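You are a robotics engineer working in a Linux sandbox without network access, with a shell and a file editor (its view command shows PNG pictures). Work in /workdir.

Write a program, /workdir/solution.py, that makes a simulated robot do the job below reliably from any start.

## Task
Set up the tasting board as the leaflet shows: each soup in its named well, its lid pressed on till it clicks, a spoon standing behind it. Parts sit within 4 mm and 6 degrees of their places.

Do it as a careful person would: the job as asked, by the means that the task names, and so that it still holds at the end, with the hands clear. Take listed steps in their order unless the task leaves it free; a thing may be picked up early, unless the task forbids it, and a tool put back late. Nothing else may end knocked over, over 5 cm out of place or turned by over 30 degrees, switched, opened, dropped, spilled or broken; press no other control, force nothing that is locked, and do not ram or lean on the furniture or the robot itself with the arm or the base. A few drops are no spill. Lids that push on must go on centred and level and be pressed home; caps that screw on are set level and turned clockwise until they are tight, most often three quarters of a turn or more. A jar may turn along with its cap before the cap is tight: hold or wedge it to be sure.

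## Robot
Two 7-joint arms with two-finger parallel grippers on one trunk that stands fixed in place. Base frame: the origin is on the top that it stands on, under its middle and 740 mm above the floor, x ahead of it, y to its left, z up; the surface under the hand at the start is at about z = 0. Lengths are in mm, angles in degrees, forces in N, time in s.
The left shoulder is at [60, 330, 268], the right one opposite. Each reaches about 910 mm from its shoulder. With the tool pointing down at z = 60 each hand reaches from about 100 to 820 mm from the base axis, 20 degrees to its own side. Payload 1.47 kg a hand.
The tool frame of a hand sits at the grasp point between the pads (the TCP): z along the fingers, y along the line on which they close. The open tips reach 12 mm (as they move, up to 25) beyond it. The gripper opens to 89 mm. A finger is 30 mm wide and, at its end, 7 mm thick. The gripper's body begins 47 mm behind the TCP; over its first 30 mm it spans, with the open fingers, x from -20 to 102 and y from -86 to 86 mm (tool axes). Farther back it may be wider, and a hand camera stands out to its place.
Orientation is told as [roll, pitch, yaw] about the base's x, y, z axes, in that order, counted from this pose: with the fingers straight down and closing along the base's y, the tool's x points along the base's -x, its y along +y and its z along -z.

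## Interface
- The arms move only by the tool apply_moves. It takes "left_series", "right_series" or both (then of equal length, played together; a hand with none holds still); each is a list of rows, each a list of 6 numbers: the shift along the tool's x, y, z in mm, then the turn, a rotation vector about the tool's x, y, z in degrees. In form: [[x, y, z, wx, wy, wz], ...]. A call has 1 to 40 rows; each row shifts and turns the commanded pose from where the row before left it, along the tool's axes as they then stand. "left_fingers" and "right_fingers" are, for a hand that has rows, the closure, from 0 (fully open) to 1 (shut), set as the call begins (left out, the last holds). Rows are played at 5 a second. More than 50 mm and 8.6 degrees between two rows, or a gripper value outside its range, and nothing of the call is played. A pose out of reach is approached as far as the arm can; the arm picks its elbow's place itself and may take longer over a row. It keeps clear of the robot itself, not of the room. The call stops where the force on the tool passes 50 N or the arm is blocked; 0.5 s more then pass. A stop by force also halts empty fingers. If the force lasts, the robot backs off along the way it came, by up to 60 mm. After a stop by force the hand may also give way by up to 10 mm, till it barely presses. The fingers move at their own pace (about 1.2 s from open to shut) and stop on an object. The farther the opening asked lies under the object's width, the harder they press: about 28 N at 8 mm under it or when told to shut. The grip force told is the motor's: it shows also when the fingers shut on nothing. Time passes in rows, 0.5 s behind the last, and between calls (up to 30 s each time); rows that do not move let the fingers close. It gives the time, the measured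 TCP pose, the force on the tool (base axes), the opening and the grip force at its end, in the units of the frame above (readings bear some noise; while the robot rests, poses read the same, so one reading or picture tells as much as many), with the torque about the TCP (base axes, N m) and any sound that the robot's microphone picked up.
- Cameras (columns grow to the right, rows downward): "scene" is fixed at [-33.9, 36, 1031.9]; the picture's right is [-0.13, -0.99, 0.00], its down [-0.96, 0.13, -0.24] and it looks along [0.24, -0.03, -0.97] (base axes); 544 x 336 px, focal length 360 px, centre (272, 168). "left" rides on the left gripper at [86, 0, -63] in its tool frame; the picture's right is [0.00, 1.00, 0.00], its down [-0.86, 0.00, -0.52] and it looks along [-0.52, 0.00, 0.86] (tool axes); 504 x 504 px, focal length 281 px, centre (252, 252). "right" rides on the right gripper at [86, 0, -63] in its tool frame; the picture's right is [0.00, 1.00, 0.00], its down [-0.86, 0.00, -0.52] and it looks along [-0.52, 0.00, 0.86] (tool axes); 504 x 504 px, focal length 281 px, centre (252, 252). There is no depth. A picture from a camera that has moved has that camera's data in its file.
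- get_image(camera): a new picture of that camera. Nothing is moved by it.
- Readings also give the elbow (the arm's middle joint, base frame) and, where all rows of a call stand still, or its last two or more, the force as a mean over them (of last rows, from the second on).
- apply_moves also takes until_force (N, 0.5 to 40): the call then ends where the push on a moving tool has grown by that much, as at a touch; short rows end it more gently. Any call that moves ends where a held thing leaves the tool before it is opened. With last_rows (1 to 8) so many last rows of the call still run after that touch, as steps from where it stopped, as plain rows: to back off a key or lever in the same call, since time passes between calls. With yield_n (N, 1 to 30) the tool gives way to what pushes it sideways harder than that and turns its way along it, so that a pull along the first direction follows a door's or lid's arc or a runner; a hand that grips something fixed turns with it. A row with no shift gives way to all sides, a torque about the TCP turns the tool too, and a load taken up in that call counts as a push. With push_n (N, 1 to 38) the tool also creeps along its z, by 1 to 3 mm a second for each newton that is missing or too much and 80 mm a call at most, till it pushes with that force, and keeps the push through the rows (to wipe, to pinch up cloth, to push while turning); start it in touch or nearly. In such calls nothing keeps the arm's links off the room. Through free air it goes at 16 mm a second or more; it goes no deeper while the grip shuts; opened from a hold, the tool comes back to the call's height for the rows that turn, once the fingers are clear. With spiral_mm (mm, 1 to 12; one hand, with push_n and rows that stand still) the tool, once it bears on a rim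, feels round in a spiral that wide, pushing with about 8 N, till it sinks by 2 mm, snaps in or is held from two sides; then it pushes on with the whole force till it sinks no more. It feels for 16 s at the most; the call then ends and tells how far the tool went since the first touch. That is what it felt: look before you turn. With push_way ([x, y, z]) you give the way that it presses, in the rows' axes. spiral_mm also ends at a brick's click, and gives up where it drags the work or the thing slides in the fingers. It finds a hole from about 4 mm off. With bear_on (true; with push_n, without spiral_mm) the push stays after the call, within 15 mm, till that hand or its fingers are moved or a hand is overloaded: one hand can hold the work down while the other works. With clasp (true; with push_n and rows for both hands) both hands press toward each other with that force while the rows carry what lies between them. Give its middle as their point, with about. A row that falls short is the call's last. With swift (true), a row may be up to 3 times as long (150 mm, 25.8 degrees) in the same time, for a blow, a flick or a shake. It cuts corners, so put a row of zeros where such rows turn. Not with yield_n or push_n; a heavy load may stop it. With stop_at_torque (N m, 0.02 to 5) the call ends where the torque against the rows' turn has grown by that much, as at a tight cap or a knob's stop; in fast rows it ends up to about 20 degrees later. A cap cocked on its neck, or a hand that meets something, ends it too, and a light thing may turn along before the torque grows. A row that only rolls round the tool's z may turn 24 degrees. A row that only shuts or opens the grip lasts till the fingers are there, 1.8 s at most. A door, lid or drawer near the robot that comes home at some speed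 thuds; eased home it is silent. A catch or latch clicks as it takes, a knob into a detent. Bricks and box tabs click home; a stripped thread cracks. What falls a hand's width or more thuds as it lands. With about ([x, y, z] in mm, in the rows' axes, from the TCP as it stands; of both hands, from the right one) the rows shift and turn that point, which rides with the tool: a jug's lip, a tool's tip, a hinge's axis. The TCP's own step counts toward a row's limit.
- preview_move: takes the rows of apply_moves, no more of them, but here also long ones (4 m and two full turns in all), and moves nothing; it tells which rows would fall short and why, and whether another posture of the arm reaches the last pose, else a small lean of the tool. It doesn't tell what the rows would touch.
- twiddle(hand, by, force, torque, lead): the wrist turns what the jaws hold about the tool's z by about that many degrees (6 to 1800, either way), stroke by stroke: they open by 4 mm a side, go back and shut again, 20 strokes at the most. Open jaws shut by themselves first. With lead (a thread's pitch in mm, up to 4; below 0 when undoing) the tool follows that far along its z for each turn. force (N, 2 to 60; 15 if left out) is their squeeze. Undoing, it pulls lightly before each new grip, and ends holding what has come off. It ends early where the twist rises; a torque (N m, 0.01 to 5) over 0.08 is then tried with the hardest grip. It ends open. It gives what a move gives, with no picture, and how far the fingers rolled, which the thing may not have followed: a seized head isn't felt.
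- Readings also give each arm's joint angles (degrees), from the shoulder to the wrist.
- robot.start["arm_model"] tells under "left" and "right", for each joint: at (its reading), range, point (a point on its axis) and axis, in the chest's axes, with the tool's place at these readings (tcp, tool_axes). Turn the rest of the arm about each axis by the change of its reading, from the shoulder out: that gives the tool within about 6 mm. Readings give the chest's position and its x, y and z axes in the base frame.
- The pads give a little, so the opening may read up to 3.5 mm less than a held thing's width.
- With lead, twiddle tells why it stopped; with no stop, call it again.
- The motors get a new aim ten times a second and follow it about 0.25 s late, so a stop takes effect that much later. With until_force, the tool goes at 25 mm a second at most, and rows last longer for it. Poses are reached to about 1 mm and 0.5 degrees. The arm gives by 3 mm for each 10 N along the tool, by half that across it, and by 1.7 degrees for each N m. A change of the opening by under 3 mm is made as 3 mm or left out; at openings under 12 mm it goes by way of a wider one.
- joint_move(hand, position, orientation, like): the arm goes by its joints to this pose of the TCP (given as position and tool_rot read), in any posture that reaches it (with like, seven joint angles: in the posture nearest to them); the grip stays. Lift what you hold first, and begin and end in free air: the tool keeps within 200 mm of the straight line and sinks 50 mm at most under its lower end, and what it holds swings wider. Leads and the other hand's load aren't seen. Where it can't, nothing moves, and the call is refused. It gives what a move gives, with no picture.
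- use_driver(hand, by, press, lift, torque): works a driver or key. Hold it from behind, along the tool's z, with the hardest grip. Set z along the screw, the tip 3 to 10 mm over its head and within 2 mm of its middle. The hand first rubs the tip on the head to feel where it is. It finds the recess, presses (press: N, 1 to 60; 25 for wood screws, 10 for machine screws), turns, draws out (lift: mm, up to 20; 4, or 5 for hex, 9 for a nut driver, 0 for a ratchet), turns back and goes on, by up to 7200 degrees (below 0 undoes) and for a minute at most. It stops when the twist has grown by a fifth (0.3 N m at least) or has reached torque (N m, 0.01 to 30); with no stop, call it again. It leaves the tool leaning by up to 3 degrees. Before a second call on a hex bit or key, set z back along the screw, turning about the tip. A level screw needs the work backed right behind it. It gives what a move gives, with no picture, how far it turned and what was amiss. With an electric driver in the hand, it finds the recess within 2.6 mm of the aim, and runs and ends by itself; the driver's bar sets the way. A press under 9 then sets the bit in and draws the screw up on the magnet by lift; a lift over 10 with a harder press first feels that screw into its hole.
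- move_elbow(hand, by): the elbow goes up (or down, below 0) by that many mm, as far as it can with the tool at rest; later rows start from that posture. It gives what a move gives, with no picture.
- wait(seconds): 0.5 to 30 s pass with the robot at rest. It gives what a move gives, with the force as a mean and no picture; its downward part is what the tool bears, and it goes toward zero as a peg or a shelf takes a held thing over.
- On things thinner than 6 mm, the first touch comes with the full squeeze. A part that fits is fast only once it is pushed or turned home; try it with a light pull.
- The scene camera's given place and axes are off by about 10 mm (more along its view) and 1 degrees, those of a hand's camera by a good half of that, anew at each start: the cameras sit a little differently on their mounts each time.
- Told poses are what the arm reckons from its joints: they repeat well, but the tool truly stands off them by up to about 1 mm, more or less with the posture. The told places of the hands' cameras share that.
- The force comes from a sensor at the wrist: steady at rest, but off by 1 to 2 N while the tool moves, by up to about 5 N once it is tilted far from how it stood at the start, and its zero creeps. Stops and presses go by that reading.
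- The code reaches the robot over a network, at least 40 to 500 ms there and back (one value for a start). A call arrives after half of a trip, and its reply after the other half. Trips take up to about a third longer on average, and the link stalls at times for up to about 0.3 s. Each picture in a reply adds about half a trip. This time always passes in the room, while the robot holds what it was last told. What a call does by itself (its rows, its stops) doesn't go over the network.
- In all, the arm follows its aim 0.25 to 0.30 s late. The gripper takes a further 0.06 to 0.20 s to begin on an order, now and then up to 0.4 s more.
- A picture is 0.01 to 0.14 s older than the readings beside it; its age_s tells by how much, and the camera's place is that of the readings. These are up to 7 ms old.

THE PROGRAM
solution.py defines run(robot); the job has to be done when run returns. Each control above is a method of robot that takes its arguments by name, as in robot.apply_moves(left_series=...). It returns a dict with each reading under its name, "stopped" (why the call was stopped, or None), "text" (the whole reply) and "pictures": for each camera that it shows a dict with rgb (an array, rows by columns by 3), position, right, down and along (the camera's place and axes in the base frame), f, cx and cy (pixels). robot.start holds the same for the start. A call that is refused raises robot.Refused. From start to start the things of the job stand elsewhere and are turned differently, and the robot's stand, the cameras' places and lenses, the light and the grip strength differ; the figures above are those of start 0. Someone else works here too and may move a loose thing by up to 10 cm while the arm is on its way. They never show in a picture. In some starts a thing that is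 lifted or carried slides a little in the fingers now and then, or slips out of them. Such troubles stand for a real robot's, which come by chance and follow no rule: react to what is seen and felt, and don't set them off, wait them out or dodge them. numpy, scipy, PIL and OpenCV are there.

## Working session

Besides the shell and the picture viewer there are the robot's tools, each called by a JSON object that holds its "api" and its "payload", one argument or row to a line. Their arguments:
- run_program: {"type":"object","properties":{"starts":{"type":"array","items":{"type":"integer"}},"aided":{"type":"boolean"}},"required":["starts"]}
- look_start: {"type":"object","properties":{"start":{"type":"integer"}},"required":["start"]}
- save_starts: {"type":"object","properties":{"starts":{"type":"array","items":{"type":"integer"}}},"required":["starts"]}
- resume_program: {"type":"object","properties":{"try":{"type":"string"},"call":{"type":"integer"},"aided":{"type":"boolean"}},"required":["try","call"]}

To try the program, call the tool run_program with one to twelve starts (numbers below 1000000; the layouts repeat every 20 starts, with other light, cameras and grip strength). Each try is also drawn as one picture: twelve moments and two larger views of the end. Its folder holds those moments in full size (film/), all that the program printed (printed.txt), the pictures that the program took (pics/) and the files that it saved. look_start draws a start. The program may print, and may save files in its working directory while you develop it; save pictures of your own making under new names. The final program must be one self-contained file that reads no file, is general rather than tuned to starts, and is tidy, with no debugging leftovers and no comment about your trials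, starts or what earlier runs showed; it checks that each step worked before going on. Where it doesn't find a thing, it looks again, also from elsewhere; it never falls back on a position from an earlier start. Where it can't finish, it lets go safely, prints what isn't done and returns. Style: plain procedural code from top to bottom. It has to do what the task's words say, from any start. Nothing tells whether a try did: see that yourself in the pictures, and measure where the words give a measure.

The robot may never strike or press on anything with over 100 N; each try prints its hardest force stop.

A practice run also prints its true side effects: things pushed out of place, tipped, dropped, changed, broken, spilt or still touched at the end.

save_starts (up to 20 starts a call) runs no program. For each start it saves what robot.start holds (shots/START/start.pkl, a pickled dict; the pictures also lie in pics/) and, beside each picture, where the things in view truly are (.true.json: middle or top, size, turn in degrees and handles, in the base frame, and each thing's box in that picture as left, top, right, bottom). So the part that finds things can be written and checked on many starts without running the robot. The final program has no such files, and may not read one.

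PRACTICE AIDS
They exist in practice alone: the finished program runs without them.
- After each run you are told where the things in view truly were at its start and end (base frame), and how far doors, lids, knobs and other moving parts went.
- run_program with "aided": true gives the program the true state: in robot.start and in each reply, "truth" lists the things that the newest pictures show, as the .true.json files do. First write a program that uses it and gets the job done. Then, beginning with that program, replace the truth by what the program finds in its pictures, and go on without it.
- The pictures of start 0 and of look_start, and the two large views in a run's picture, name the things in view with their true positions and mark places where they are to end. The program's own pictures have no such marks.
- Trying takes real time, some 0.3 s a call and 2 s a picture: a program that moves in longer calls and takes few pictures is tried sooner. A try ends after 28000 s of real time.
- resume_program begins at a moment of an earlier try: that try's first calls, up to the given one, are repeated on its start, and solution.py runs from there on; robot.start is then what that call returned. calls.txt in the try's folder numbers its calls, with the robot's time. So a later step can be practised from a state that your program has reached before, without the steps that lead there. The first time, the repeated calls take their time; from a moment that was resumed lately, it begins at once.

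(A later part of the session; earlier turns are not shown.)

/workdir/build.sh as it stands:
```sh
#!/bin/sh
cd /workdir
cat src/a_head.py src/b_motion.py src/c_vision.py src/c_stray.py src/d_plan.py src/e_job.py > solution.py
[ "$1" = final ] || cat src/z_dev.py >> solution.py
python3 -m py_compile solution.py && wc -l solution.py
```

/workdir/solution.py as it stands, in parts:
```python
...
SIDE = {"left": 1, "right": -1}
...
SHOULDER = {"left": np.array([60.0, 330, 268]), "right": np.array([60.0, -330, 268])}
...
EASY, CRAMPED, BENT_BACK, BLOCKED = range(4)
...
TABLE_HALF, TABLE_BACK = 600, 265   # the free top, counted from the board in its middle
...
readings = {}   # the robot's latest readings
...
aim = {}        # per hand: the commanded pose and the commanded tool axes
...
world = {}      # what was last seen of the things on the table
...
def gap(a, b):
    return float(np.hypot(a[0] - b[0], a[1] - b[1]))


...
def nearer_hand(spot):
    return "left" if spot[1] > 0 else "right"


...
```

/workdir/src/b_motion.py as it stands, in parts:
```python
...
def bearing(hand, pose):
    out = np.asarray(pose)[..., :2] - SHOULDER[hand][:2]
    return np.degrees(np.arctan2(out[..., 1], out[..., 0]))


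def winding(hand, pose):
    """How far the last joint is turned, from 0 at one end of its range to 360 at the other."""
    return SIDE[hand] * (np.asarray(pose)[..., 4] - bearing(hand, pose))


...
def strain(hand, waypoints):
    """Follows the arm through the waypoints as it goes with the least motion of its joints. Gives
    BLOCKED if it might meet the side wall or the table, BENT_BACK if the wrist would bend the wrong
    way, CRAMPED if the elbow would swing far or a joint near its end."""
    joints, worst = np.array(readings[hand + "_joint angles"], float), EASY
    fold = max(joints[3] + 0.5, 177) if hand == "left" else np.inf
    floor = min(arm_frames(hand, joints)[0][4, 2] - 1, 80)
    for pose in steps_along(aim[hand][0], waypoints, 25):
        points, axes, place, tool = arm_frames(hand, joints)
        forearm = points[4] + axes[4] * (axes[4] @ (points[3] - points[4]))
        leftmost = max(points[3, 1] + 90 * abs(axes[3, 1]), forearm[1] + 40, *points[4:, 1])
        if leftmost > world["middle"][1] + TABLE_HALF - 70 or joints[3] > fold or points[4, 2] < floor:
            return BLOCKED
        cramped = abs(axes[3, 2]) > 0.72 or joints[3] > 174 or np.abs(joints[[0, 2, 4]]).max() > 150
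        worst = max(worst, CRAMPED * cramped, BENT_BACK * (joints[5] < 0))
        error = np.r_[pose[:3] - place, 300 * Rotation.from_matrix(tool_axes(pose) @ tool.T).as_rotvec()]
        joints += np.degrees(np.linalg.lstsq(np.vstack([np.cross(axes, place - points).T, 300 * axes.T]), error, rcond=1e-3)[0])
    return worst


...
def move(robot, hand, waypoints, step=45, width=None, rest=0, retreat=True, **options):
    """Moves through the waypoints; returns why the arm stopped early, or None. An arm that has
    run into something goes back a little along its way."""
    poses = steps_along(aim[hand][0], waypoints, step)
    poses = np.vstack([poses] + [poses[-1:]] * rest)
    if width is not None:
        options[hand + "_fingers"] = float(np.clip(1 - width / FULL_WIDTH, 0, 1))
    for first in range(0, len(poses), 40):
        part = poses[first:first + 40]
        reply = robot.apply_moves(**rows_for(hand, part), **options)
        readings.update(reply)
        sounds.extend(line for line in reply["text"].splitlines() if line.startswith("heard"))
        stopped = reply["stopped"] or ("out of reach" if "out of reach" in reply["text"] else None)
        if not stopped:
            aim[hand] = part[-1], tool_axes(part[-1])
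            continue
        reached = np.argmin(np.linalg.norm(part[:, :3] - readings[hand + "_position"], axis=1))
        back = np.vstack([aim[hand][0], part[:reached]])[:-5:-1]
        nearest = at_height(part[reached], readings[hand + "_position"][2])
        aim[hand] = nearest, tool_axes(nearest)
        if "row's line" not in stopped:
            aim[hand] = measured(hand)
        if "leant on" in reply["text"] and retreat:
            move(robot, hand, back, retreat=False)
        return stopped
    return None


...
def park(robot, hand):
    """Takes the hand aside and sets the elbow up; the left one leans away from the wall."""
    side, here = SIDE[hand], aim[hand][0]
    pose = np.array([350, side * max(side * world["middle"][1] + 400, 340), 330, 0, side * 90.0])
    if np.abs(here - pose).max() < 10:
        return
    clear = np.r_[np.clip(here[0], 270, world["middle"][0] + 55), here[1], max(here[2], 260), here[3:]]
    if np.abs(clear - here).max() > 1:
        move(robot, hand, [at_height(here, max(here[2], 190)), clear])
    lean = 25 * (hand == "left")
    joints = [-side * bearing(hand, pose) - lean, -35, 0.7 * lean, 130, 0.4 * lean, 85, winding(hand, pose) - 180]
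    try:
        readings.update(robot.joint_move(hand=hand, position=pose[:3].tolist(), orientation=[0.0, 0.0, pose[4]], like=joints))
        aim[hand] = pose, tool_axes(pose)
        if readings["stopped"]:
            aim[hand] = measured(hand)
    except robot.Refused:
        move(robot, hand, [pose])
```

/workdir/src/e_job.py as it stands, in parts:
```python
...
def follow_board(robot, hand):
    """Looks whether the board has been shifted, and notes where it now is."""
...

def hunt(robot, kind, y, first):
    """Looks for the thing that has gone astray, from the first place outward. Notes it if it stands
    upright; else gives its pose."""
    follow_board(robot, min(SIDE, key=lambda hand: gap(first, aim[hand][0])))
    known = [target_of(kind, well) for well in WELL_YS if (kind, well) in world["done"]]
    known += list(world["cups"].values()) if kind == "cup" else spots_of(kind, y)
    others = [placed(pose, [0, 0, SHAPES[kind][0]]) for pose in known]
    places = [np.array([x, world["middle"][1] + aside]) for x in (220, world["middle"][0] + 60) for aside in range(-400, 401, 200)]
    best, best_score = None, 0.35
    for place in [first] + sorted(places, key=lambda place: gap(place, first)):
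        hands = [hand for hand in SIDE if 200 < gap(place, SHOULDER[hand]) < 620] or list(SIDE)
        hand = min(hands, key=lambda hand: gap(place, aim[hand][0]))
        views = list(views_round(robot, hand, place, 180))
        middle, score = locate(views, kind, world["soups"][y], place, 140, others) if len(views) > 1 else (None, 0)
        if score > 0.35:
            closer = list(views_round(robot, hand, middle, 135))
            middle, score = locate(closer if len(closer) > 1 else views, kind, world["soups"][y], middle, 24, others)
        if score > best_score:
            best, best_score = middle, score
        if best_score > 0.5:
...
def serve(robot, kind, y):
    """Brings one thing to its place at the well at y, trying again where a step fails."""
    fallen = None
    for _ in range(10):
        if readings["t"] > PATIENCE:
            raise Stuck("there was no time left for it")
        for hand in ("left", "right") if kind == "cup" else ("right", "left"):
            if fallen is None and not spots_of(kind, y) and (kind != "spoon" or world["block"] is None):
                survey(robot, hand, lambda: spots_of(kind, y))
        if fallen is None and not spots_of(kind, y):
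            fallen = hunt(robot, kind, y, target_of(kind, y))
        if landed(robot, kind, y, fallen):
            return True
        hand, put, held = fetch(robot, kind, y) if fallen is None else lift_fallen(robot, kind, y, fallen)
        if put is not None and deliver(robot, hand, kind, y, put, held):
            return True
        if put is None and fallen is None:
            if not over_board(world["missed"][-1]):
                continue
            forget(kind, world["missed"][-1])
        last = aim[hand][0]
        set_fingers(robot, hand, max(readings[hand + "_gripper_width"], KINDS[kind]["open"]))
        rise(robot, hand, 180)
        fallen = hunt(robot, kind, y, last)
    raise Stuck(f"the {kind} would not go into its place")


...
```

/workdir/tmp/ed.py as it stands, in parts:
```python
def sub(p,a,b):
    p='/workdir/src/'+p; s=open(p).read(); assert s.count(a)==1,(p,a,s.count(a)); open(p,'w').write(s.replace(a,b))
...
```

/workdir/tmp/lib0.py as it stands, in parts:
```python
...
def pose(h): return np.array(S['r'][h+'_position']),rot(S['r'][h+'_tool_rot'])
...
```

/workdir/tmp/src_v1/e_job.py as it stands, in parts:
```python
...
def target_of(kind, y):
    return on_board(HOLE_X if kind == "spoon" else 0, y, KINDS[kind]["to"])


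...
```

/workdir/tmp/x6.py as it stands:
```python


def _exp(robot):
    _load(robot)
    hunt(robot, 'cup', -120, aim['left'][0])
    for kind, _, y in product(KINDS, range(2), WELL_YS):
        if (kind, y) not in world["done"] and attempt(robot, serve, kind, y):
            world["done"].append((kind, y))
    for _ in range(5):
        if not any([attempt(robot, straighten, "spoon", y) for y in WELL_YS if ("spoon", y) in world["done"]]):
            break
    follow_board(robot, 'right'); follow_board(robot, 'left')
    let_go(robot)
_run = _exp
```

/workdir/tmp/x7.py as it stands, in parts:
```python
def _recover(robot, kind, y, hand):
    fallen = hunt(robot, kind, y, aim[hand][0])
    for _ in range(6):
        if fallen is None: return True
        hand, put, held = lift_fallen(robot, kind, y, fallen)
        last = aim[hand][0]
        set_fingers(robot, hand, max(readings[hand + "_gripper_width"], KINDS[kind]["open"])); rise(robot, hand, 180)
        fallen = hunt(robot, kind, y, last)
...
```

```bash
cd /workdir && sed -n 280,316p runs/046_start45/log.txt | cut -c1-230; cd tmp; cat h2.py
```

```text
== lift_fallen lid -40
241 r PREVIEW right hand would fall short: row 4, 5, 6, 7, 8 (row 4: joint 4 at its end (1 is at the shoulder); short by 0.0 mm and 7.0 degrees; another posture of 
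242 r PREVIEW right hand would fall short: row 4, 5, 6, 7, 8 (row 4: joint 2, 4 at its end (1 is at the shoulder); short by 1.0 mm and 3.0 degrees; another posture 
243 r apply  [340.8, -301.2, 260.5] [0.4, -0.1, -49.2] F [-0.1, 0.2, -0.2] w 88.5 q [-15, -41, 16, 145, 11, 75, -136] t 765.2 ['hardest press of base, trunk or arm so far: 560 N']
244 r joint  [349.5, -354.5, 330.3] [0.0, 0.1, -90.1] F [-0.4, 0.1, 0.0] w 88.5 q [-3, -37, -1, 133, -1, 84, -94] t 767.3 ['hardest press of base, trunk or arm so far: 560 N']
   # fallen grip right [ 338.5 -294.6   24.4   60.  -248.9] -119.42
246 r apply {'right_fingers': 0.18} [337.9, -293.8, 93.6] [-0.1, 59.8, 111.1] F [-1.4, 0.5, -0.3] w 72.5 q [14, 1, 32, 155, -56, 72, 158] t 775.1 ['hardest press of base, trunk or arm so far: 560 N']
247 r apply  [338.0, -294.6, 54.4] [-0.2, 59.9, 110.9] F [-1.5, 0.6, 0.0] w 72.5 q [14, 12, 30, 153, -62, 72, 166] t 777.2 ['hardest press of base, trunk or arm so far: 560 N']
248 r apply {'until_force': 3} [338.8, -293.8, 32.5] [-0.2, 59.9, 110.9] F [-1.4, 0.5, 0.0] w 72.5 q [15, 18, 29, 151, -66, 73, 170] t 779.2 ['hardest press of base, trunk or arm so far: 560 N']
249 r apply {'until_force': 3} [338.6, -294.9, 22.1] [-0.1, 59.9, 110.9] F [-1.4, 0.5, 0.3] w 72.5 q [15, 20, 28, 151, -67, 73, 172] t 781.3 ['hardest press of base, trunk or arm so far: 560 N']
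250 r apply {'right_fingers': 0.46} [338.4, -293.9, 24.0] [0.0, 60.0, 111.0] F [-2.9, 1.9, 5.8] w 56.8 q [15, 20, 28, 151, -67, 73, 172] t 783.0 ['hardest press of base, trunk or arm so far: 560 N']
251 r apply  [336.3, -306.9, 42.7] [-0.2, 59.9, 110.9] F [-1.2, 0.4, -0.3] w 56.8 q [14, 13, 28, 154, -66, 71, 168] t 784.9 ['hardest press of base, trunk or arm so far: 560 N']
252 r apply  [336.5, -306.4, 84.6] [-0.2, 59.9, 110.9] F [-1.2, 0.6, 0.1] w 56.8 q [14, 2, 30, 157, -59, 71, 159] t 786.9 ['hardest press of base, trunk or arm so far: 560 N']
== put_aside right
254 r apply  [239.3, 306.2, 115.3] [0.3, -60.0, 163.9] F [-1.7, -0.8, 1.3] w 56.8 q [43, 66, 28, 55, 32, 83, 66] t 794.9 ['hardest press of base, trunk or arm so far: 560 N']
255 r apply {'until_force': 3} [240.5, 305.1, 74.1] [0.5, -60.0, 163.7] F [-1.5, -0.6, 1.5] w 56.8 q [44, 70, 28, 54, 31, 81, 64] t 797.7 ['hardest press of base, trunk or arm so far: 560 N']
256 r apply {'until_force': 3} [239.6, 305.1, 64.2] [0.4, -60.0, 163.8] F [-1.6, -0.4, 1.3] w 56.8 q [44, 71, 28, 53, 31, 81, 63] t 799.2 ['hardest press of base, trunk or arm so far: 560 N']
257 r apply {'right_fingers': 0.11} [239.6, 305.1, 64.3] [0.4, -60.0, 163.8] F [-1.7, -0.6, 1.2] w 78.7 q [44, 71, 28, 53, 31, 81, 63] t 800.7 ['hardest press of base, trunk or arm so far: 560 N']
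258 r apply {'right_fingers': 0.11} [239.6, 305.1, 64.3] [0.4, -60.0, 163.8] F [-1.4, -0.6, 1.4] w 78.7 q [44, 71, 28, 53, 31, 81, 63] t 801.8 ['hardest press of base, trunk or arm so far: 560 N']
259 r apply  [239.5, 305.3, 179.9] [0.4, -59.9, 163.8] F [-1.6, -0.4, 1.2] w 78.7 q [42, 60, 29, 54, 33, 86, 70] t 804.0 ['hardest press of base, trunk or arm so far: 560 N']
== hunt lid -40
260 r apply {'right_fingers': 0.0} [367.5, 42.1, 220.5] [-0.2, 0.0, 105.4] F [-0.4, -0.1, -0.1] w 88.8 q [38, 3, 13, 115, -1, 62, 126] t 808.2 ['hardest press of base, trunk or arm so far: 560 N']
261 r PIC 
   # BOARD [ 0.6 -0.9  0.   0.   0.7] 0.95
262 r apply  [367.2, 43.0, 260.6] [-0.2, 0.0, 105.5] F [0.0, 0.1, -0.2] w 88.8 q [37, 1, 13, 110, 0, 68, 125] t 810.3 ['hardest press of base, trunk or arm so far: 560 N']
263 r joint  [350.1, -354.6, 330.3] [0.1, -0.2, -90.2] F [-0.2, -0.1, 0.0] w 88.8 q [-3, -37, -1, 133, -1, 84, -94] t 815.7 ['hardest press of base, trunk or arm so far: 560 N']
264 r apply {'right_fingers': 0.0} [230.0, -154.5, 180.5] [-0.1, -0.2, -9.0] F [-0.1, 0.1, 0.0] w 88.8 q [35, -46, 10, 162, 8, 64, -132] t 819.5 ['hardest press of base, trunk or arm so far: 560 N']
265 r PIC 
266 r apply {'right_fingers': 0.0} [229.8, -155.1, 180.0] [0.2, -0.1, -94.1] F [-0.3, -0.2, -0.1] w 88.8 q [18, -50, 26, 162, 21, 67, -59] t 824.2 ['hardest press of base, trunk or arm so far: 560 N']
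267 r PIC 
268 r apply {'right_fingers': 0.0} [229.7, -154.7, 180.1] [0.1, 0.2, -179.2] F [-0.1, -0.1, 0.1] w 88.8 q [1, -59, 40, 160, 34, 75, 13] t 828.9 ['hardest press of base, trunk or arm so far: 560 N']
269 r PIC 
270 r apply {'right_fingers': 0.0} [229.6, -154.2, 180.1] [-0.2, 0.1, 101.0] F [-0.2, -0.1, 0.2] w 88.8 q [-13, -71, 48, 158, 45, 86, 82] t 833.4 ['hardest press of base, trunk or arm so far: 560 N']
271 r PIC 
   # located [308.5 -78.4  49.   72.1   0.4] 0.44
272 r apply {'right_fingers': 0.0} [308.5, -78.1, 135.6] [0.1, -0.1, 100.4] F [-0.2, -0.2, -0.1] w 88.8 q [-33, -53, 72, 144, 54, 70, 83] t 841.2 ['hardest press of base, trunk or arm so far: 560 N']
273 r PIC 
from off import *
import sys
ims=[]
for f in sys.argv[2:]:
    v=lv('/workdir/runs/'+f+'.pkl');ims.append(np.ascontiguousarray(v['rgb'].astype(np.uint8)[::-1,::-1,::-1]))
sheet(ims,int(sys.argv[1]))
```

```bash
cd /workdir && python3 - <<'E'
import sys; sys.path.insert(0,'tmp')
from ed import *
sub('b_motion.py','''    """Follows the arm through the waypoints as it goes with the least motion of its joints. Gives
    BLOCKED if it might meet the side wall or the table, BENT_BACK if the wrist would bend the wrong
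    way, CRAMPED if the elbow would swing far or a joint near its end."""
    joints, worst = np.array(readings[hand + "_joint angles"], float), EASY
    fold = max(joints[3] + 0.5, 177) if hand == "left" else np.inf
''','''    """Follows the arm through the waypoints as it goes with the least motion of its joints. Gives
    BLOCKED if it might meet the side wall or the table, BENT_BACK if the wrist would bend the wrong
    way, CRAMPED if the elbow would swing far or a joint near its end. An arm that would meet the
    trunk or a joint's end swings its elbow out instead, which for the left one is to the wall."""
    joints, worst = np.array(readings[hand + "_joint angles"], float), EASY
    ends = np.maximum(np.abs(joints) + 0.5, [165, 180, 165, 177, 165, 180, 180])
''')
sub('b_motion.py','''        if leftmost > world["middle"][1] + TABLE_HALF - 70 or joints[3] > fold or points[4, 2] < floor:
            return BLOCKED
''','''        at_trunk = (np.abs(np.linspace(points[3], points[4], 12)) < [45, 90, 330]).all(axis=1).any()
        swings_out = hand == "left" and (at_trunk or (np.abs(joints) > ends).any())
        if leftmost > world["middle"][1] + TABLE_HALF - 70 or swings_out or points[4, 2] < floor:
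            return BLOCKED
''')
sub('b_motion.py','''    run into something goes back a little along its way."""''','''    run into something goes back a little along its way and lifts its elbow."""''')
sub('b_motion.py','''        if "leant on" in reply["text"] and retreat:
            move(robot, hand, back, retreat=False)
''','''        if retreat and ("leant on" in reply["text"] or "something outside" in stopped):
            move(robot, hand, back, retreat=False)
            readings.update(robot.move_elbow(hand=hand, by=150))
''')
sub('b_motion.py','''    if np.abs(here - pose).max() < 10:
        return
''','''    lean = 25 * (hand == "left")
    joints = [-side * bearing(hand, pose) - lean, -35, 0.7 * lean, 130, 0.4 * lean, 85, winding(hand, pose) - 180]
    if np.abs(here - pose).max() < 10 and abs(readings[hand + "_joint angles"][0] - joints[0]) < 25:
        return
''')
sub('b_motion.py','''    lean = 25 * (hand == "left")
    joints = [-side * bearing(hand, pose) - lean, -35, 0.7 * lean, 130, 0.4 * lean, 85, winding(hand, pose) - 180]
    try:''','''    try:''')
sub('e_job.py','''def hunt(robot, kind, y, first):
    """Looks for the thing that has gone astray, from the first place outward. Notes it if it stands
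    upright; else gives its pose."""
    follow_board(robot, min(SIDE, key=lambda hand: gap(first, aim[hand][0])))
''','''def hunt(robot, kind, y, likely):
    """Looks for the thing that has gone astray, in the likely places and from the last of them
    outward. Notes it if it stands upright; else gives its pose."""
    follow_board(robot, min(SIDE, key=lambda hand: gap(likely[0], aim[hand][0])))
''')
sub('e_job.py','''    best, best_score = None, 0.35
    for place in [first] + sorted(places, key=lambda place: gap(place, first)):
        hands = [hand for hand in SIDE if 200 < gap(place, SHOULDER[hand]) < 620] or list(SIDE)
''','''    best, best_score = None, 0.35 if kind == "cup" else 0.5
    for place in likely + sorted(places, key=lambda place: gap(place, likely[-1])):
        hands = [hand for hand in SIDE if 200 < gap(place, SHOULDER[hand]) < 620] or [nearer_hand(place)]
''')
sub('e_job.py','''    fallen = None
    for _ in range(10):''','''    fallen, target = None, target_of(kind, y)
    for _ in range(10):''')
sub('e_job.py','''hunt(robot, kind, y, target_of(kind, y))''','''hunt(robot, kind, y, [target])''')
sub('e_job.py','''        fallen = hunt(robot, kind, y, last)
''','''        fallen = hunt(robot, kind, y, [target, last] if put is not None and gap(last, target) > 100 else [last])
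''')
E
sed -i 's/hunt(robot, kind, y, aim\[hand\]\[0\])/hunt(robot, kind, y, [aim[hand][0]])/; s/hunt(robot, kind, y, last)/hunt(robot, kind, y, [last])/' tmp/x7.py tmp/x3.py; grep -n "hunt" tmp/x*.py; ./build.sh && cat tmp/x7.py >> solution.py
```

```text
tmp/x6.py:5:    hunt(robot, 'cup', -120, aim['left'][0])
tmp/x7.py:4:    fallen = hunt(robot, kind, y, [aim[hand][0]])
tmp/x7.py:10:        fallen = hunt(robot, kind, y, [last])
1536 solution.py
```

{"api": "resume_program", "payload": {
  "try": "043_start45",
  "call": 99,
  "aided": true
}}

```text
start 45: the program ran to its end; ended at 1109 s after 443 calls; force stops 0; side effects: none; picture: runs/048_start45/film.png
truly, at the start (base frame, mm): tomato soup sample middle [268.0, 285.0, 23.0], turned 123.0 degrees; split pea soup sample middle [447.0, 307.0, 23.0], turned 159.0 degrees; corn soup sample middle [422.0, 444.0, 23.0], turned 9.0 degrees; black bean soup sample middle [280.0, 382.0, 23.0], turned -34.0 degrees; tasting spoon middle [428.0, -200.0, 52.0], turned -84.0 degrees; tasting spoon middle [433.0, -243.0, 52.0], turned -84.0 degrees; tasting spoon middle [438.0, -287.0, 52.0], turned -84.0 degrees; tasting spoon middle [443.0, -331.0, 52.0], turned -84.0 degrees; dome lid middle [233.0, -108.0, 9.0], turned 77.0 degrees; dome lid middle [180.0, -285.0, 9.0], turned 76.0 degrees; dome lid middle [342.0, -205.0, 9.0], turned 116.0 degrees; dome lid middle [321.0, -307.0, 9.0], turned 72.0 degrees; spoon block middle [435.0, -265.0, 11.0], turned -84.0 degrees; tasting board middle [369.0, 42.0, 12.0], turned -90.0 degrees; leaflet middle [611.0, 27.0, 133.0], turned -94.0 degrees; spoon carton middle [683.0, -258.0, 58.0], turned -88.0 degrees
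truly, at the end (base frame, mm): tomato soup sample middle [367.0, 162.0, 32.0], turned -176.0 degrees; split pea soup sample middle [368.0, 83.0, 32.0], turned 160.0 degrees; corn soup sample middle [368.0, 3.0, 32.0], turned 8.0 degrees; black bean soup sample middle [368.0, -77.0, 32.0], turned -49.0 degrees; tasting spoon middle [428.0, -200.0, 52.0], turned -84.0 degrees; tasting spoon middle [433.0, -243.0, 52.0], turned -84.0 degrees; tasting spoon middle [438.0, -287.0, 52.0], turned -84.0 degrees; tasting spoon middle [443.0, -331.0, 52.0], turned -84.0 degrees; dome lid middle [372.0, 404.0, 9.0], turned 141.0 degrees; dome lid middle [342.0, -205.0, 9.0], turned 116.0 degrees; dome lid middle [330.0, -400.0, 9.0], turned -54.0 degrees; napkin carton middle [677.0, 402.0, 58.0], turned -88.0 degrees; napkin carton middle [677.0, 462.0, 58.0], turned -92.0 degrees; napkin carton middle [683.0, 342.0, 58.0], turned -92.0 degrees; napkin carton middle [683.0, 522.0, 58.0], turned -88.0 degrees; spoon block middle [435.0, -265.0, 11.0], turned -84.0 degrees
elbow 413 done 4 {}
```

```bash
cd /workdir && grep -n "located\|TRUE\|==\|RECOV\|FLIP\|fallen grip\|leant\|elbow\|Trace" runs/048_start45/log.txt | cut -c1-200
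```

```text
10:== put_aside right
17:   # FLIPPED
18:== hunt lid 120
30:   # located [ 308.7 -372.2   11.6  178.1 -148.8] 1.02
39:   # located [ 308.4 -371.9   11.2  179.1  157.3] 0.95
40:   # TRUE [(array([-0.4,  0.9, -2.2]), 180)]
41:== lift_fallen lid 120
46:   # fallen grip right [ 308.9 -363.1   23.    70.  -272.7] -109.68
55:== put_aside right
62:== hunt lid 120
74:   # located [ 338.  -389.6    8.3    0.4  159. ] 0.92
83:   # located [ 338.1 -389.7    7.6    0.9  -21.8] 0.88
84:   # TRUE [(array([-0.1,  0.7,  1.4]), 0)]
85:   # RECOVERED True
94:== put_aside right
101:   # FLIPPED
102:== hunt lid 40
114:   # located [ 203.7 -118.8   11.8  178.7 -149.3] 1.02
123:   # located [ 203.7 -119.    11.3  179.7 -141.8] 0.96
124:   # TRUE [(array([-0.7,  1. , -2.3]), 180)]
125:== lift_fallen lid 40
129:   # fallen grip right [ 202.7 -111.7   24.4   60.  -261.8] -120.13
137:== put_aside right
145:== hunt lid 40
157:   # located [ 136.  -115.9   11.5  178.2 -176.4] 0.98
166:   # located [ 135.4 -115.8   10.1  179.4   98.3] 0.92
167:   # TRUE [(array([-0.4,  0.8, -1.1]), 180)]
168:== lift_fallen lid 40
171:   # fallen grip right [ 144.2 -114.5   21.8   70.     8.3] -110.0
180:== put_aside right
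188:== hunt lid 40
200:   # located [185.  -26.9   7.5   1.9  48.1] 0.94
209:   # located [185.  -26.8   7.1   1.9 -71.1] 0.91
210:   # TRUE [(array([-0. ,  0.8,  1.9]), 0)]
211:   # RECOVERED True
229:== put_aside right
235:   # FLIPPED
236:== hunt lid -40
248:   # located [ 300.2 -378.    11.7  178.6 -139.7] 1.02
257:   # located [ 300.2 -378.1   11.2  179.1 -140.8] 0.95
258:   # TRUE [(array([-0.2,  0.1, -2.2]), 180)]
259:== lift_fallen lid -40
264:   # fallen grip right [ 300.4 -369.2   22.9   70.  -270.8] -110.57
273:== put_aside right
278:== hunt lid -40
290:   # located [ 300.2 -421.7   11.   177.5 -141.8] 1.02
299:   # located [ 300.2 -422.    10.7  179.3  154. ] 0.97
300:   # TRUE [(array([-0.2,  1. , -1.7]), 180)]
301:== lift_fallen lid -40
305:   # fallen grip right [ 301.1 -413.2   22.4   70.  -276. ] -109.75
314:== put_aside right
321:== hunt lid -40
333:   # located [ 330.7 -400.1    7.3    0.9   85.8] 0.93
342:   # located [ 330.8 -400.3    7.7    0.7   49.5] 0.89
343:   # TRUE [(array([-0.8,  0.3,  1.3]), 0)]
344:   # RECOVERED True
353:== put_aside right
359:   # FLIPPED
360:== hunt lid -120
373:   # located [253.9 377.1  11.6 177.1 173.7] 1.01
382:   # located [ 254.   377.3   12.   178.9 -169.3] 0.95
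383:   # TRUE [(array([ 0. , -0.3, -3. ]), 180)]
384:== lift_fallen lid -120
387:   # fallen grip right [252.6 368.5  23.7  70.  -99.3] -109.61
396:== put_aside right
444:== hunt lid -120
459:   # located [ 253.3  389.6   11.2  178.8 -168.1] 0.99
468:   # located [253.2 389.8  12.  178.8 -69.7] 0.96
469:   # TRUE [(array([-0.2, -0.8, -3. ]), 180)]
470:== lift_fallen lid -120
471:   # fallen grip left [246.3 395.5  23.7  70.  140.3] -111.06
480:== put_aside left
487:== hunt lid -120
499:   # located [372.  404.2   7.7   1.1 -82.9] 0.97
508:   # located [372.4 404.5   7.4   0.3 -44.2] 0.91
509:   # TRUE [(array([-0.4, -0.5,  1.6]), 0)]
510:   # RECOVERED True
511:   # mount {'left': array([ 1.1,  0.1, -7.9,  0.4,  0.5,  0.1]), 'right': array([-3.6,  3.8, -8.5, -0.2, -0.1,  0.2])} elbow-by 412.53 {'middle': array([368.1,  45.5]), 'cups': {}, 'lids': [array(
```

```bash
cd /workdir && sed -i "s/hunt(robot, 'cup', -120, aim\['left'\]\[0\])/hunt(robot, 'cup', -120, [aim['left'][0]])/" tmp/x6.py && ./build.sh && rm -rf src_v7 && cp -r src src_v7
```

```text
1536 solution.py
```

{"api": "run_program", "payload": {
  "starts": [52,55,56,57,58,59,60,61,62,63],
  "aided": true
}}

```text
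start 52: the program ran to its end; ended at 566 s after 375 calls; force stops 0; side effects: none; picture: runs/049_start52/film.png
truly, at the start (base frame, mm): tomato soup sample middle [132.0, 205.0, 23.0], turned -31.0 degrees; split pea soup sample middle [299.0, 397.0, 23.0], turned 158.0 degrees; corn soup sample middle [254.0, 312.0, 23.0], turned -38.0 degrees; black bean soup sample middle [258.0, 87.0, 23.0], turned 11.0 degrees; tasting spoon middle [450.0, -154.0, 52.0], turned -74.0 degrees; tasting spoon middle [462.0, -197.0, 52.0], turned -74.0 degrees; tasting spoon middle [474.0, -239.0, 52.0], turned -74.0 degrees; tasting spoon middle [486.0, -281.0, 52.0], turned -74.0 degrees; dome lid middle [142.0, -123.0, 9.0], turned 61.0 degrees; dome lid middle [209.0, -260.0, 9.0], turned 48.0 degrees; dome lid middle [367.0, -137.0, 9.0], turned 78.0 degrees; dome lid middle [344.0, -235.0, 9.0], turned 78.0 degrees; leaflet middle [562.0, 128.0, 133.0], turned -85.0 degrees; tasting board middle [369.0, 92.0, 12.0], turned -90.0 degrees; spoon block middle [468.0, -218.0, 11.0], turned -74.0 degrees; spoon carton middle [677.0, -268.0, 58.0], turned -91.0 degrees
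truly, at the end (base frame, mm): tomato soup sample middle [368.0, 213.0, 32.0], turned -109.0 degrees; split pea soup sample middle [368.0, 133.0, 32.0], turned 164.0 degrees; corn soup sample middle [369.0, 53.0, 32.0], turned -64.0 degrees; black bean soup sample middle [369.0, -27.0, 32.0], turned 39.0 degrees; tasting spoon middle [418.0, 214.0, 55.0], turned -89.0 degrees; dome lid middle [368.0, 133.0, 57.0], turned 105.0 degrees; dome lid middle [369.0, -27.0, 57.0], turned 69.0 degrees; dome lid middle [369.0, 53.0, 57.0], turned 44.0 degrees; dome lid middle [368.0, 213.0, 57.0], turned 80.0 degrees; spoon block middle [468.0, -218.0, 11.0], turned -74.0 degrees; spoon carton middle [677.0, -328.0, 58.0], turned -89.0 degrees; napkin carton middle [677.0, 512.0, 58.0], turned -92.0 degrees; napkin carton middle [677.0, 452.0, 58.0], turned -88.0 degrees; spoon carton middle [677.0, -268.0, 58.0], turned -91.0 degrees; spoon carton middle [683.0, -388.0, 58.0], turned -91.0 degrees; napkin carton middle [683.0, 572.0, 58.0], turned -88.0 degrees
elbow 304 done 12 {}

start 55: the program ran to its end; ended at 1620 s after 901 calls; force stops 0; side effects: none; picture: runs/049_start55/film.png
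truly, at the start (base frame, mm): tomato soup sample middle [207.0, 201.0, 23.0], turned 150.0 degrees; tasting spoon middle [459.0, -330.0, 52.0], turned -93.0 degrees; tasting spoon middle [457.0, -374.0, 52.0], turned -93.0 degrees; tasting spoon middle [455.0, -418.0, 52.0], turned -93.0 degrees; tasting spoon middle [453.0, -462.0, 52.0], turned -93.0 degrees; dome lid middle [184.0, -271.0, 9.0], turned 69.0 degrees; dome lid middle [270.0, -270.0, 9.0], turned 94.0 degrees; dome lid middle [353.0, -302.0, 9.0], turned 92.0 degrees; dome lid middle [315.0, -429.0, 9.0], turned 111.0 degrees; leaflet middle [619.0, -55.0, 133.0], turned -94.0 degrees; napkin carton middle [683.0, 242.0, 58.0], turned -92.0 degrees; spoon block middle [456.0, -396.0, 11.0], turned -93.0 degrees; tasting board middle [369.0, -58.0, 12.0], turned -90.0 degrees; napkin carton middle [677.0, 302.0, 58.0], turned -88.0 degrees; napkin carton middle [677.0, 362.0, 58.0], turned -92.0 degrees; spoon carton middle [677.0, -418.0, 58.0], turned -92.0 degrees
truly, at the end (base frame, mm): tomato soup sample middle [369.0, 63.0, 32.0], turned 146.0 degrees; split pea soup sample middle [368.0, -18.0, 32.0], turned 166.0 degrees; corn soup sample middle [369.0, -98.0, 32.0], turned -104.0 degrees; tasting spoon middle [419.0, 62.0, 55.0], turned -89.0 degrees; tasting spoon middle [423.0, -14.0, 54.0], turned -45.0 degrees; tasting spoon middle [415.0, -93.0, 54.0], turned -89.0 degrees; tasting spoon middle [415.0, -173.0, 54.0], turned -83.0 degrees; dome lid middle [369.0, -177.0, 57.0], turned 115.0 degrees; dome lid middle [369.0, -98.0, 57.0], turned 171.0 degrees; dome lid middle [368.0, -18.0, 57.0], turned 77.0 degrees; dome lid middle [369.0, 63.0, 57.0], turned 111.0 degrees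; tasting board middle [369.0, -58.0, 12.0], turned -90.0 degrees; leaflet middle [633.0, -55.0, 133.0], turned -91.0 degrees; napkin carton middle [683.0, 242.0, 58.0], turned -92.0 degrees; napkin carton middle [677.0, 302.0, 58.0], turned -88.0 degrees; spoon block middle [456.0, -396.0, 11.0], turned -93.0 degrees
                                                                        ~~~~^^^^^^^^^^^^^^^^^^^^^^^^^^^^^^^
  File "solution.py", line 210, in move
    reply = robot.apply_moves(**rows_for(hand, part), **options)
  File "solution.py", line 1504, in call
    if DEV['n'] > 900: raise SystemError('too many calls')
                       ^^^^^^^^^^^^^^^^^^^^^^^^^^^^^^^^^^^
SystemError: too many calls

elbow 399 done 12 {}

start 56: the program ran to its end; ended at 979 s after 604 calls; force stops 0; side effects: none; picture: runs/049_start56/film.png
truly, at the start (base frame, mm): split pea soup sample middle [245.0, 361.0, 23.0], turned -16.0 degrees; corn soup sample middle [575.0, 494.0, 23.0], turned 43.0 degrees; black bean soup sample middle [398.0, 367.0, 23.0], turned -4.0 degrees; tasting spoon middle [524.0, -158.0, 52.0], turned -79.0 degrees; tasting spoon middle [532.0, -202.0, 52.0], turned -79.0 degrees; tasting spoon middle [540.0, -245.0, 52.0], turned -79.0 degrees; tasting spoon middle [549.0, -288.0, 52.0], turned -79.0 degrees; dome lid middle [194.0, -68.0, 9.0], turned -159.0 degrees; dome lid middle [214.0, -224.0, 9.0], turned 83.0 degrees; dome lid middle [412.0, -128.0, 9.0], turned 91.0 degrees; dome lid middle [347.0, -286.0, 9.0], turned 123.0 degrees; tasting board middle [419.0, 92.0, 12.0], turned -90.0 degrees; leaflet middle [623.0, 119.0, 133.0], turned -88.0 degrees; spoon block middle [536.0, -223.0, 11.0],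 turned -79.0 degrees; spoon carton middle [733.0, -208.0, 58.0], turned -88.0 degrees; napkin carton middle [733.0, 392.0, 58.0], turned -92.0 degrees
truly, at the end (base frame, mm): tomato soup sample middle [419.0, 213.0, 32.0], turned 148.0 degrees; split pea soup sample middle [419.0, 133.0, 32.0], turned -14.0 degrees; corn soup sample middle [418.0, 53.0, 32.0], turned 43.0 degrees; black bean soup sample middle [419.0, -27.0, 32.0], turned -4.0 degrees; tasting spoon middle [468.0, 212.0, 55.0], turned -90.0 degrees; tasting spoon middle [469.0, 135.0, 55.0], turned -89.0 degrees; tasting spoon middle [469.0, 51.0, 55.0], turned -90.0 degrees; tasting spoon middle [469.0, -28.0, 55.0], turned -90.0 degrees; dome lid middle [419.0, 213.0, 57.0], turned -159.0 degrees; dome lid middle [419.0, -27.0, 57.0], turned 112.0 degrees; dome lid middle [418.0, 53.0, 57.0], turned 92.0 degrees; dome lid middle [419.0, 133.0, 57.0], turned 123.0 degrees; spoon block middle [536.0, -223.0, 11.0], turned -79.0 degrees
elbow 380 done 12 {}

start 57: the program ran to its end; ended at 481 s after 317 calls; force stops 0; side effects: none; picture: runs/049_start57/film.png
truly, at the start (base frame, mm): tomato soup sample middle [238.0, -45.0, 23.0], turned 85.0 degrees; split pea soup sample middle [411.0, 242.0, 23.0], turned 90.0 degrees; black bean soup sample middle [130.0, 224.0, 23.0], turned -91.0 degrees; tasting spoon middle [439.0, -267.0, 52.0], turned -86.0 degrees; tasting spoon middle [443.0, -311.0, 52.0], turned -86.0 degrees; tasting spoon middle [446.0, -355.0, 52.0], turned -86.0 degrees; tasting spoon middle [449.0, -399.0, 52.0], turned -86.0 degrees; dome lid middle [191.0, -242.0, 9.0], turned 89.0 degrees; dome lid middle [204.0, -349.0,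 9.0], turned 126.0 degrees; dome lid middle [254.0, -142.0, 9.0], turned 101.0 degrees; dome lid middle [348.0, -302.0, 9.0], turned 87.0 degrees; leaflet middle [598.0, -11.0, 133.0], turned -90.0 degrees; tasting board middle [369.0, -8.0, 12.0], turned -90.0 degrees; spoon block middle [444.0, -333.0, 11.0], turned -86.0 degrees; spoon carton middle [677.0, -428.0, 58.0], turned -89.0 degrees; spoon carton middle [677.0, -368.0, 58.0], turned -92.0 degrees
truly, at the end (base frame, mm): tomato soup sample middle [368.0, 113.0, 32.0], turned 115.0 degrees; split pea soup sample middle [369.0, 33.0, 32.0], turned 93.0 degrees; corn soup sample middle [369.0, -47.0, 32.0], turned 56.0 degrees; black bean soup sample middle [369.0, -128.0, 32.0], turned -89.0 degrees; tasting spoon middle [418.0, 112.0, 55.0], turned -89.0 degrees; tasting spoon middle [419.0, 32.0, 55.0], turned -90.0 degrees; tasting spoon middle [418.0, -48.0, 55.0], turned -89.0 degrees; tasting spoon middle [419.0, -128.0, 55.0], turned -89.0 degrees; dome lid middle [369.0, -47.0, 57.0], turned 103.0 degrees; dome lid middle [369.0, -128.0, 57.0], turned -172.0 degrees; dome lid middle [368.0, 113.0, 57.0], turned 26.0 degrees; dome lid middle [369.0, 33.0, 57.0], turned 42.0 degrees; spoon block middle [444.0, -333.0, 11.0], turned -86.0 degrees; spoon carton middle [677.0, -428.0, 58.0], turned -89.0 degrees; napkin carton middle [677.0, 412.0, 58.0], turned -92.0 degrees; napkin carton middle [677.0, 352.0, 58.0], turned -88.0 degrees
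elbow 406 done 12 {}

start 58: the program ran to its end; ended at 1053 s after 592 calls; force stops 0; side effects: none; picture: runs/049_start58/film.png
truly, at the start (base frame, mm): tomato soup sample middle [277.0, 63.0, 23.0], turned -151.0 degrees; split pea soup sample middle [281.0, 186.0, 23.0], turned 1.0 degrees; corn soup sample middle [532.0, 373.0, 23.0], turned -59.0 degrees; black bean soup sample middle [273.0, 348.0, 23.0], turned -136.0 degrees; tasting spoon middle [554.0, -245.0, 52.0], turned -72.0 degrees; tasting spoon middle [568.0, -287.0, 52.0], turned -72.0 degrees; tasting spoon middle [582.0, -329.0, 52.0], turned -72.0 degrees; tasting spoon middle [595.0, -371.0, 52.0], turned -72.0 degrees; dome lid middle [312.0, -358.0, 9.0], turned 55.0 degrees; dome lid middle [295.0, -227.0, 9.0], turned 83.0 degrees; dome lid middle [406.0, -342.0, 9.0], turned -15.0 degrees; tasting board middle [419.0, -8.0, 12.0], turned -90.0 degrees; spoon block middle [575.0, -308.0, 11.0], turned -72.0 degrees; leaflet middle [676.0, 32.0, 133.0], turned -92.0 degrees; spoon carton middle [733.0, -308.0, 58.0], turned -88.0 degrees; spoon carton middle [727.0, -368.0, 58.0], turned -91.0 degrees
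truly, at the end (base frame, mm): tomato soup sample middle [418.0, 112.0, 32.0], turned -152.0 degrees; split pea soup sample middle [418.0, 33.0, 32.0], turned 2.0 degrees; corn soup sample middle [419.0, -47.0, 32.0], turned -58.0 degrees; black bean soup sample middle [419.0, -127.0, 32.0], turned -178.0 degrees; dome lid middle [419.0, -127.0, 57.0], turned 120.0 degrees; dome lid middle [419.0, -47.0, 57.0], turned 55.0 degrees; dome lid middle [418.0, 112.0, 57.0], turned 85.0 degrees; dome lid middle [418.0, 33.0, 57.0], turned -3.0 degrees; spoon block middle [575.0, -308.0, 11.0], turned -72.0 degrees
elbow 461 done 12 {}

start 59: the program ran to its end; ended at 593 s after 364 calls; force stops 0; side effects: none; picture: runs/049_start59/film.png
truly, at the start (base frame, mm): tomato soup sample middle [297.0, 265.0, 23.0], turned -120.0 degrees; split pea soup sample middle [369.0, 487.0, 23.0], turned -134.0 degrees; corn soup sample middle [256.0, 440.0, 23.0], turned 120.0 degrees; black bean soup sample middle [185.0, 150.0, 23.0], turned 159.0 degrees; tasting spoon middle [557.0, -208.0, 52.0], turned -118.0 degrees; tasting spoon middle [536.0, -246.0, 52.0], turned -118.0 degrees; tasting spoon middle [515.0, -285.0, 52.0], turned -118.0 degrees; tasting spoon middle [495.0, -324.0, 52.0], turned -118.0 degrees; dome lid middle [249.0, -92.0, 9.0], turned 124.0 degrees; dome lid middle [249.0, -214.0, 9.0], turned 70.0 degrees; dome lid middle [403.0, -208.0, 9.0], turned 100.0 degrees; dome lid middle [251.0, -323.0, 9.0], turned 98.0 degrees; spoon block middle [526.0, -266.0, 11.0], turned -118.0 degrees; spoon carton middle [683.0, -258.0, 58.0], turned -88.0 degrees; spoon carton middle [677.0, -318.0, 58.0], turned -91.0 degrees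; tasting board middle [369.0, 42.0, 12.0], turned -90.0 degrees
truly, at the end (base frame, mm): tomato soup sample middle [368.0, 163.0, 32.0], turned -76.0 degrees; split pea soup sample middle [368.0, 83.0, 32.0], turned -148.0 degrees; corn soup sample middle [368.0, 3.0, 32.0], turned 105.0 degrees; black bean soup sample middle [368.0, -78.0, 32.0], turned 155.0 degrees; tasting spoon middle [418.0, -78.0, 55.0], turned -90.0 degrees; dome lid middle [368.0, 83.0, 57.0], turned 49.0 degrees; dome lid middle [368.0, 3.0, 57.0], turned 86.0 degrees; dome lid middle [368.0, -78.0, 57.0], turned 156.0 degrees; spoon block middle [526.0, -266.0, 11.0], turned -118.0 degrees; napkin carton middle [677.0, 462.0, 58.0], turned -92.0 degrees; spoon carton middle [677.0, -378.0, 58.0], turned -89.0 degrees; napkin carton middle [677.0, 402.0, 58.0], turned -88.0 degrees; spoon carton middle [677.0, -318.0, 58.0], turned -91.0 degrees; napkin carton middle [683.0, 522.0, 58.0], turned -88.0 degrees; spoon carton middle [683.0, -438.0, 58.0], turned -91.0 degrees; spoon carton middle [683.0, -258.0, 58.0], turned -88.0 degrees
elbow 467 done 12 {}

start 60: the program ran to its end; ended at 671 s after 371 calls; force stops 0; side effects: none; picture: runs/049_start60/film.png
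truly, at the start (base frame, mm): tomato soup sample middle [446.0, 288.0, 23.0], turned 51.0 degrees; split pea soup sample middle [230.0, 331.0, 23.0], turned 7.0 degrees; corn soup sample middle [131.0, 73.0, 23.0], turned -131.0 degrees; black bean soup sample middle [147.0, 239.0, 23.0], turned 91.0 degrees; tasting spoon middle [403.0, -268.0, 52.0], turned -96.0 degrees; tasting spoon middle [398.0, -312.0, 52.0], turned -96.0 degrees; tasting spoon middle [394.0, -356.0, 52.0], turned -96.0 degrees; tasting spoon middle [389.0, -399.0, 52.0], turned -96.0 degrees; dome lid middle [164.0, -241.0, 9.0], turned 83.0 degrees; dome lid middle [213.0, -355.0, 9.0], turned 88.0 degrees; dome lid middle [263.0, -228.0, 9.0], turned 61.0 degrees; dome lid middle [299.0, -376.0, 9.0], turned 91.0 degrees; leaflet middle [553.0, 10.0, 133.0], turned -96.0 degrees; tasting board middle [319.0, -8.0, 12.0], turned -90.0 degrees; spoon block middle [396.0, -334.0, 11.0], turned -96.0 degrees; spoon carton middle [633.0, -308.0, 58.0], turned -88.0 degrees
truly, at the end (base frame, mm): tomato soup sample middle [319.0, 113.0, 32.0], turned 50.0 degrees; split pea soup sample middle [318.0, 33.0, 32.0], turned -37.0 degrees; corn soup sample middle [318.0, -47.0, 32.0], turned 170.0 degrees; black bean soup sample middle [319.0, -127.0, 32.0], turned 30.0 degrees; tasting spoon middle [368.0, 112.0, 55.0], turned -90.0 degrees; tasting spoon middle [368.0, 32.0, 55.0], turned -90.0 degrees; tasting spoon middle [369.0, -47.0, 55.0], turned -90.0 degrees; tasting spoon middle [368.0, -128.0, 55.0], turned -89.0 degrees; dome lid middle [319.0, -127.0, 57.0], turned 131.0 degrees; dome lid middle [318.0, -47.0, 57.0], turned 136.0 degrees; dome lid middle [319.0, 113.0,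 57.0], turned 62.0 degrees; dome lid middle [318.0, 33.0, 57.0], turned 151.0 degrees; spoon block middle [396.0, -334.0, 11.0], turned -96.0 degrees; spoon carton middle [627.0, -428.0, 58.0], turned -89.0 degrees; napkin carton middle [627.0, 412.0, 58.0], turned -92.0 degrees; napkin carton middle [627.0, 352.0, 58.0], turned -88.0 degrees
elbow 370 done 12 {}

start 61: the program ran to its end; ended at 500 s after 339 calls; force stops 0; side effects: none; picture: runs/049_start61/film.png
truly, at the start (base frame, mm): tomato soup sample middle [275.0, 66.0, 23.0], turned -79.0 degrees; split pea soup sample middle [253.0, 165.0, 23.0], turned 76.0 degrees; corn soup sample middle [534.0, 266.0, 23.0], turned -172.0 degrees; black bean soup sample middle [389.0, 441.0, 23.0], turned 91.0 degrees; tasting spoon middle [483.0, -247.0, 52.0], turned -89.0 degrees; tasting spoon middle [484.0, -291.0, 52.0], turned -89.0 degrees; tasting spoon middle [485.0, -335.0, 52.0], turned -89.0 degrees; tasting spoon middle [485.0, -379.0, 52.0], turned -89.0 degrees; dome lid middle [191.0, -149.0, 9.0], turned 54.0 degrees; dome lid middle [242.0, -271.0, 9.0], turned 144.0 degrees; dome lid middle [359.0, -233.0, 9.0], turned -65.0 degrees; dome lid middle [387.0, -367.0, 9.0], turned 106.0 degrees; spoon block middle [484.0, -313.0, 11.0], turned -89.0 degrees; tasting board middle [419.0, -8.0, 12.0], turned -90.0 degrees; leaflet middle [637.0, -26.0, 133.0], turned -91.0 degrees; spoon carton middle [733.0, -308.0, 58.0], turned -88.0 degrees
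truly, at the end (base frame, mm): tomato soup sample middle [419.0, 113.0, 32.0], turned -79.0 degrees; split pea soup sample middle [419.0, 33.0, 32.0], turned 76.0 degrees; corn soup sample middle [419.0, -47.0, 32.0], turned -172.0 degrees; black bean soup sample middle [419.0, -127.0, 32.0], turned 90.0 degrees; tasting spoon middle [468.0, 112.0, 55.0], turned -90.0 degrees; tasting spoon middle [468.0, 30.0, 55.0], turned -90.0 degrees; tasting spoon middle [468.0, -48.0, 55.0], turned -90.0 degrees; tasting spoon middle [468.0, -127.0, 55.0], turned -90.0 degrees; dome lid middle [419.0, 33.0, 57.0], turned 84.0 degrees; dome lid middle [419.0, -127.0, 57.0], turned 173.0 degrees; dome lid middle [419.0, 113.0, 57.0], turned -65.0 degrees; dome lid middle [419.0, -47.0, 57.0], turned 147.0 degrees; spoon block middle [484.0, -313.0, 11.0], turned -89.0 degrees
elbow 373 done 12 {}

start 62: the program ran to its end; ended at 650 s after 438 calls; force stops 0; side effects: none; picture: runs/049_start62/film.png
truly, at the start (base frame, mm): tomato soup sample middle [380.0, 260.0, 23.0], turned 103.0 degrees; split pea soup sample middle [150.0, 219.0, 23.0], turned -95.0 degrees; corn soup sample middle [191.0, 363.0, 23.0], turned -23.0 degrees; black bean soup sample middle [257.0, 243.0, 23.0], turned -71.0 degrees; tasting spoon middle [452.0, -209.0, 52.0], turned -67.0 degrees; tasting spoon middle [469.0, -249.0, 52.0], turned -67.0 degrees; tasting spoon middle [486.0, -290.0, 52.0], turned -67.0 degrees; tasting spoon middle [503.0, -331.0, 52.0], turned -67.0 degrees; dome lid middle [197.0, -110.0, 9.0], turned -84.0 degrees; dome lid middle [262.0, -264.0, 9.0], turned 62.0 degrees; dome lid middle [356.0, -210.0, 9.0], turned 70.0 degrees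; dome lid middle [370.0, -341.0, 9.0], turned 62.0 degrees; spoon block middle [478.0, -270.0, 11.0], turned -67.0 degrees; tasting board middle [369.0, 42.0, 12.0], turned -90.0 degrees; leaflet middle [618.0, 53.0, 133.0], turned -92.0 degrees; spoon carton middle [683.0, -258.0, 58.0], turned -88.0 degrees
truly, at the end (base frame, mm): tomato soup sample middle [368.0, 163.0, 32.0], turned 147.0 degrees; split pea soup sample middle [369.0, 83.0, 32.0], turned -95.0 degrees; corn soup sample middle [368.0, 3.0, 32.0], turned -80.0 degrees; black bean soup sample middle [369.0, -77.0, 32.0], turned -70.0 degrees; tasting spoon middle [417.0, 163.0, 55.0], turned -92.0 degrees; tasting spoon middle [418.0, 83.0, 55.0], turned -90.0 degrees; tasting spoon middle [419.0, 2.0, 55.0], turned -90.0 degrees; tasting spoon middle [418.0, -78.0, 55.0], turned -90.0 degrees; dome lid middle [368.0, 163.0, 57.0], turned -84.0 degrees; dome lid middle [369.0, -77.0, 57.0], turned 101.0 degrees; dome lid middle [368.0, 3.0, 57.0], turned 23.0 degrees; dome lid middle [369.0, 83.0, 57.0], turned 62.0 degrees; spoon block middle [478.0, -270.0, 11.0], turned -67.0 degrees; spoon carton middle [677.0, -378.0, 58.0], turned -89.0 degrees; napkin carton middle [677.0, 462.0, 58.0], turned -92.0 degrees; napkin carton middle [677.0, 402.0, 58.0], turned -88.0 degrees
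elbow 373 done 12 {}

start 63: the program ran to its end; ended at 1035 s after 609 calls; force stops 0; side effects: none; picture: runs/049_start63/film.png
truly, at the start (base frame, mm): tomato soup sample middle [228.0, 227.0, 23.0], turned -166.0 degrees; split pea soup sample middle [287.0, 447.0, 23.0], turned 64.0 degrees; corn soup sample middle [116.0, 27.0, 23.0], turned -105.0 degrees; black bean soup sample middle [403.0, 298.0, 23.0], turned 107.0 degrees; tasting spoon middle [393.0, -218.0, 52.0], turned -84.0 degrees; tasting spoon middle [397.0, -262.0, 52.0], turned -84.0 degrees; tasting spoon middle [402.0, -305.0, 52.0], turned -84.0 degrees; tasting spoon middle [406.0, -349.0, 52.0], turned -84.0 degrees; dome lid middle [144.0, -143.0, 9.0], turned 76.0 degrees; dome lid middle [109.0, -225.0, 9.0], turned 81.0 degrees; dome lid middle [289.0, -231.0, 9.0], turned 83.0 degrees; dome lid middle [269.0, -349.0, 9.0], turned 65.0 degrees; spoon block middle [399.0, -283.0, 11.0], turned -84.0 degrees; leaflet middle [582.0, -6.0, 133.0], turned -89.0 degrees; tasting board middle [319.0, -8.0, 12.0], turned -90.0 degrees; spoon carton middle [633.0, -308.0, 58.0], turned -88.0 degrees
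truly, at the end (base frame, mm): tomato soup sample middle [318.0, 113.0, 32.0], turned -117.0 degrees; split pea soup sample middle [318.0, 33.0, 32.0], turned 65.0 degrees; corn soup sample middle [319.0, -47.0, 32.0], turned -165.0 degrees; black bean soup sample middle [318.0, -127.0, 32.0], turned 107.0 degrees; tasting spoon middle [369.0, 32.0, 55.0], turned -90.0 degrees; tasting spoon middle [368.0, -47.0, 55.0], turned -89.0 degrees; tasting spoon middle [369.0, -127.0, 55.0], turned -93.0 degrees; tasting spoon middle [368.0, 113.0, 55.0], turned -89.0 degrees; dome lid middle [318.0, 33.0, 57.0], turned 79.0 degrees; dome lid middle [318.0, -127.0, 57.0], turned 86.0 degrees; dome lid middle [318.0, 113.0, 57.0], turned 82.0 degrees; dome lid middle [319.0, -47.0, 57.0], turned 63.0 degrees; spoon block middle [399.0, -283.0, 11.0], turned -84.0 degrees; spoon carton middle [627.0, -428.0, 58.0], turned -89.0 degrees; napkin carton middle [627.0, 412.0, 58.0], turned -92.0 degrees; napkin carton middle [627.0, 352.0, 58.0], turned -88.0 degrees
elbow 419 done 12 {}
```

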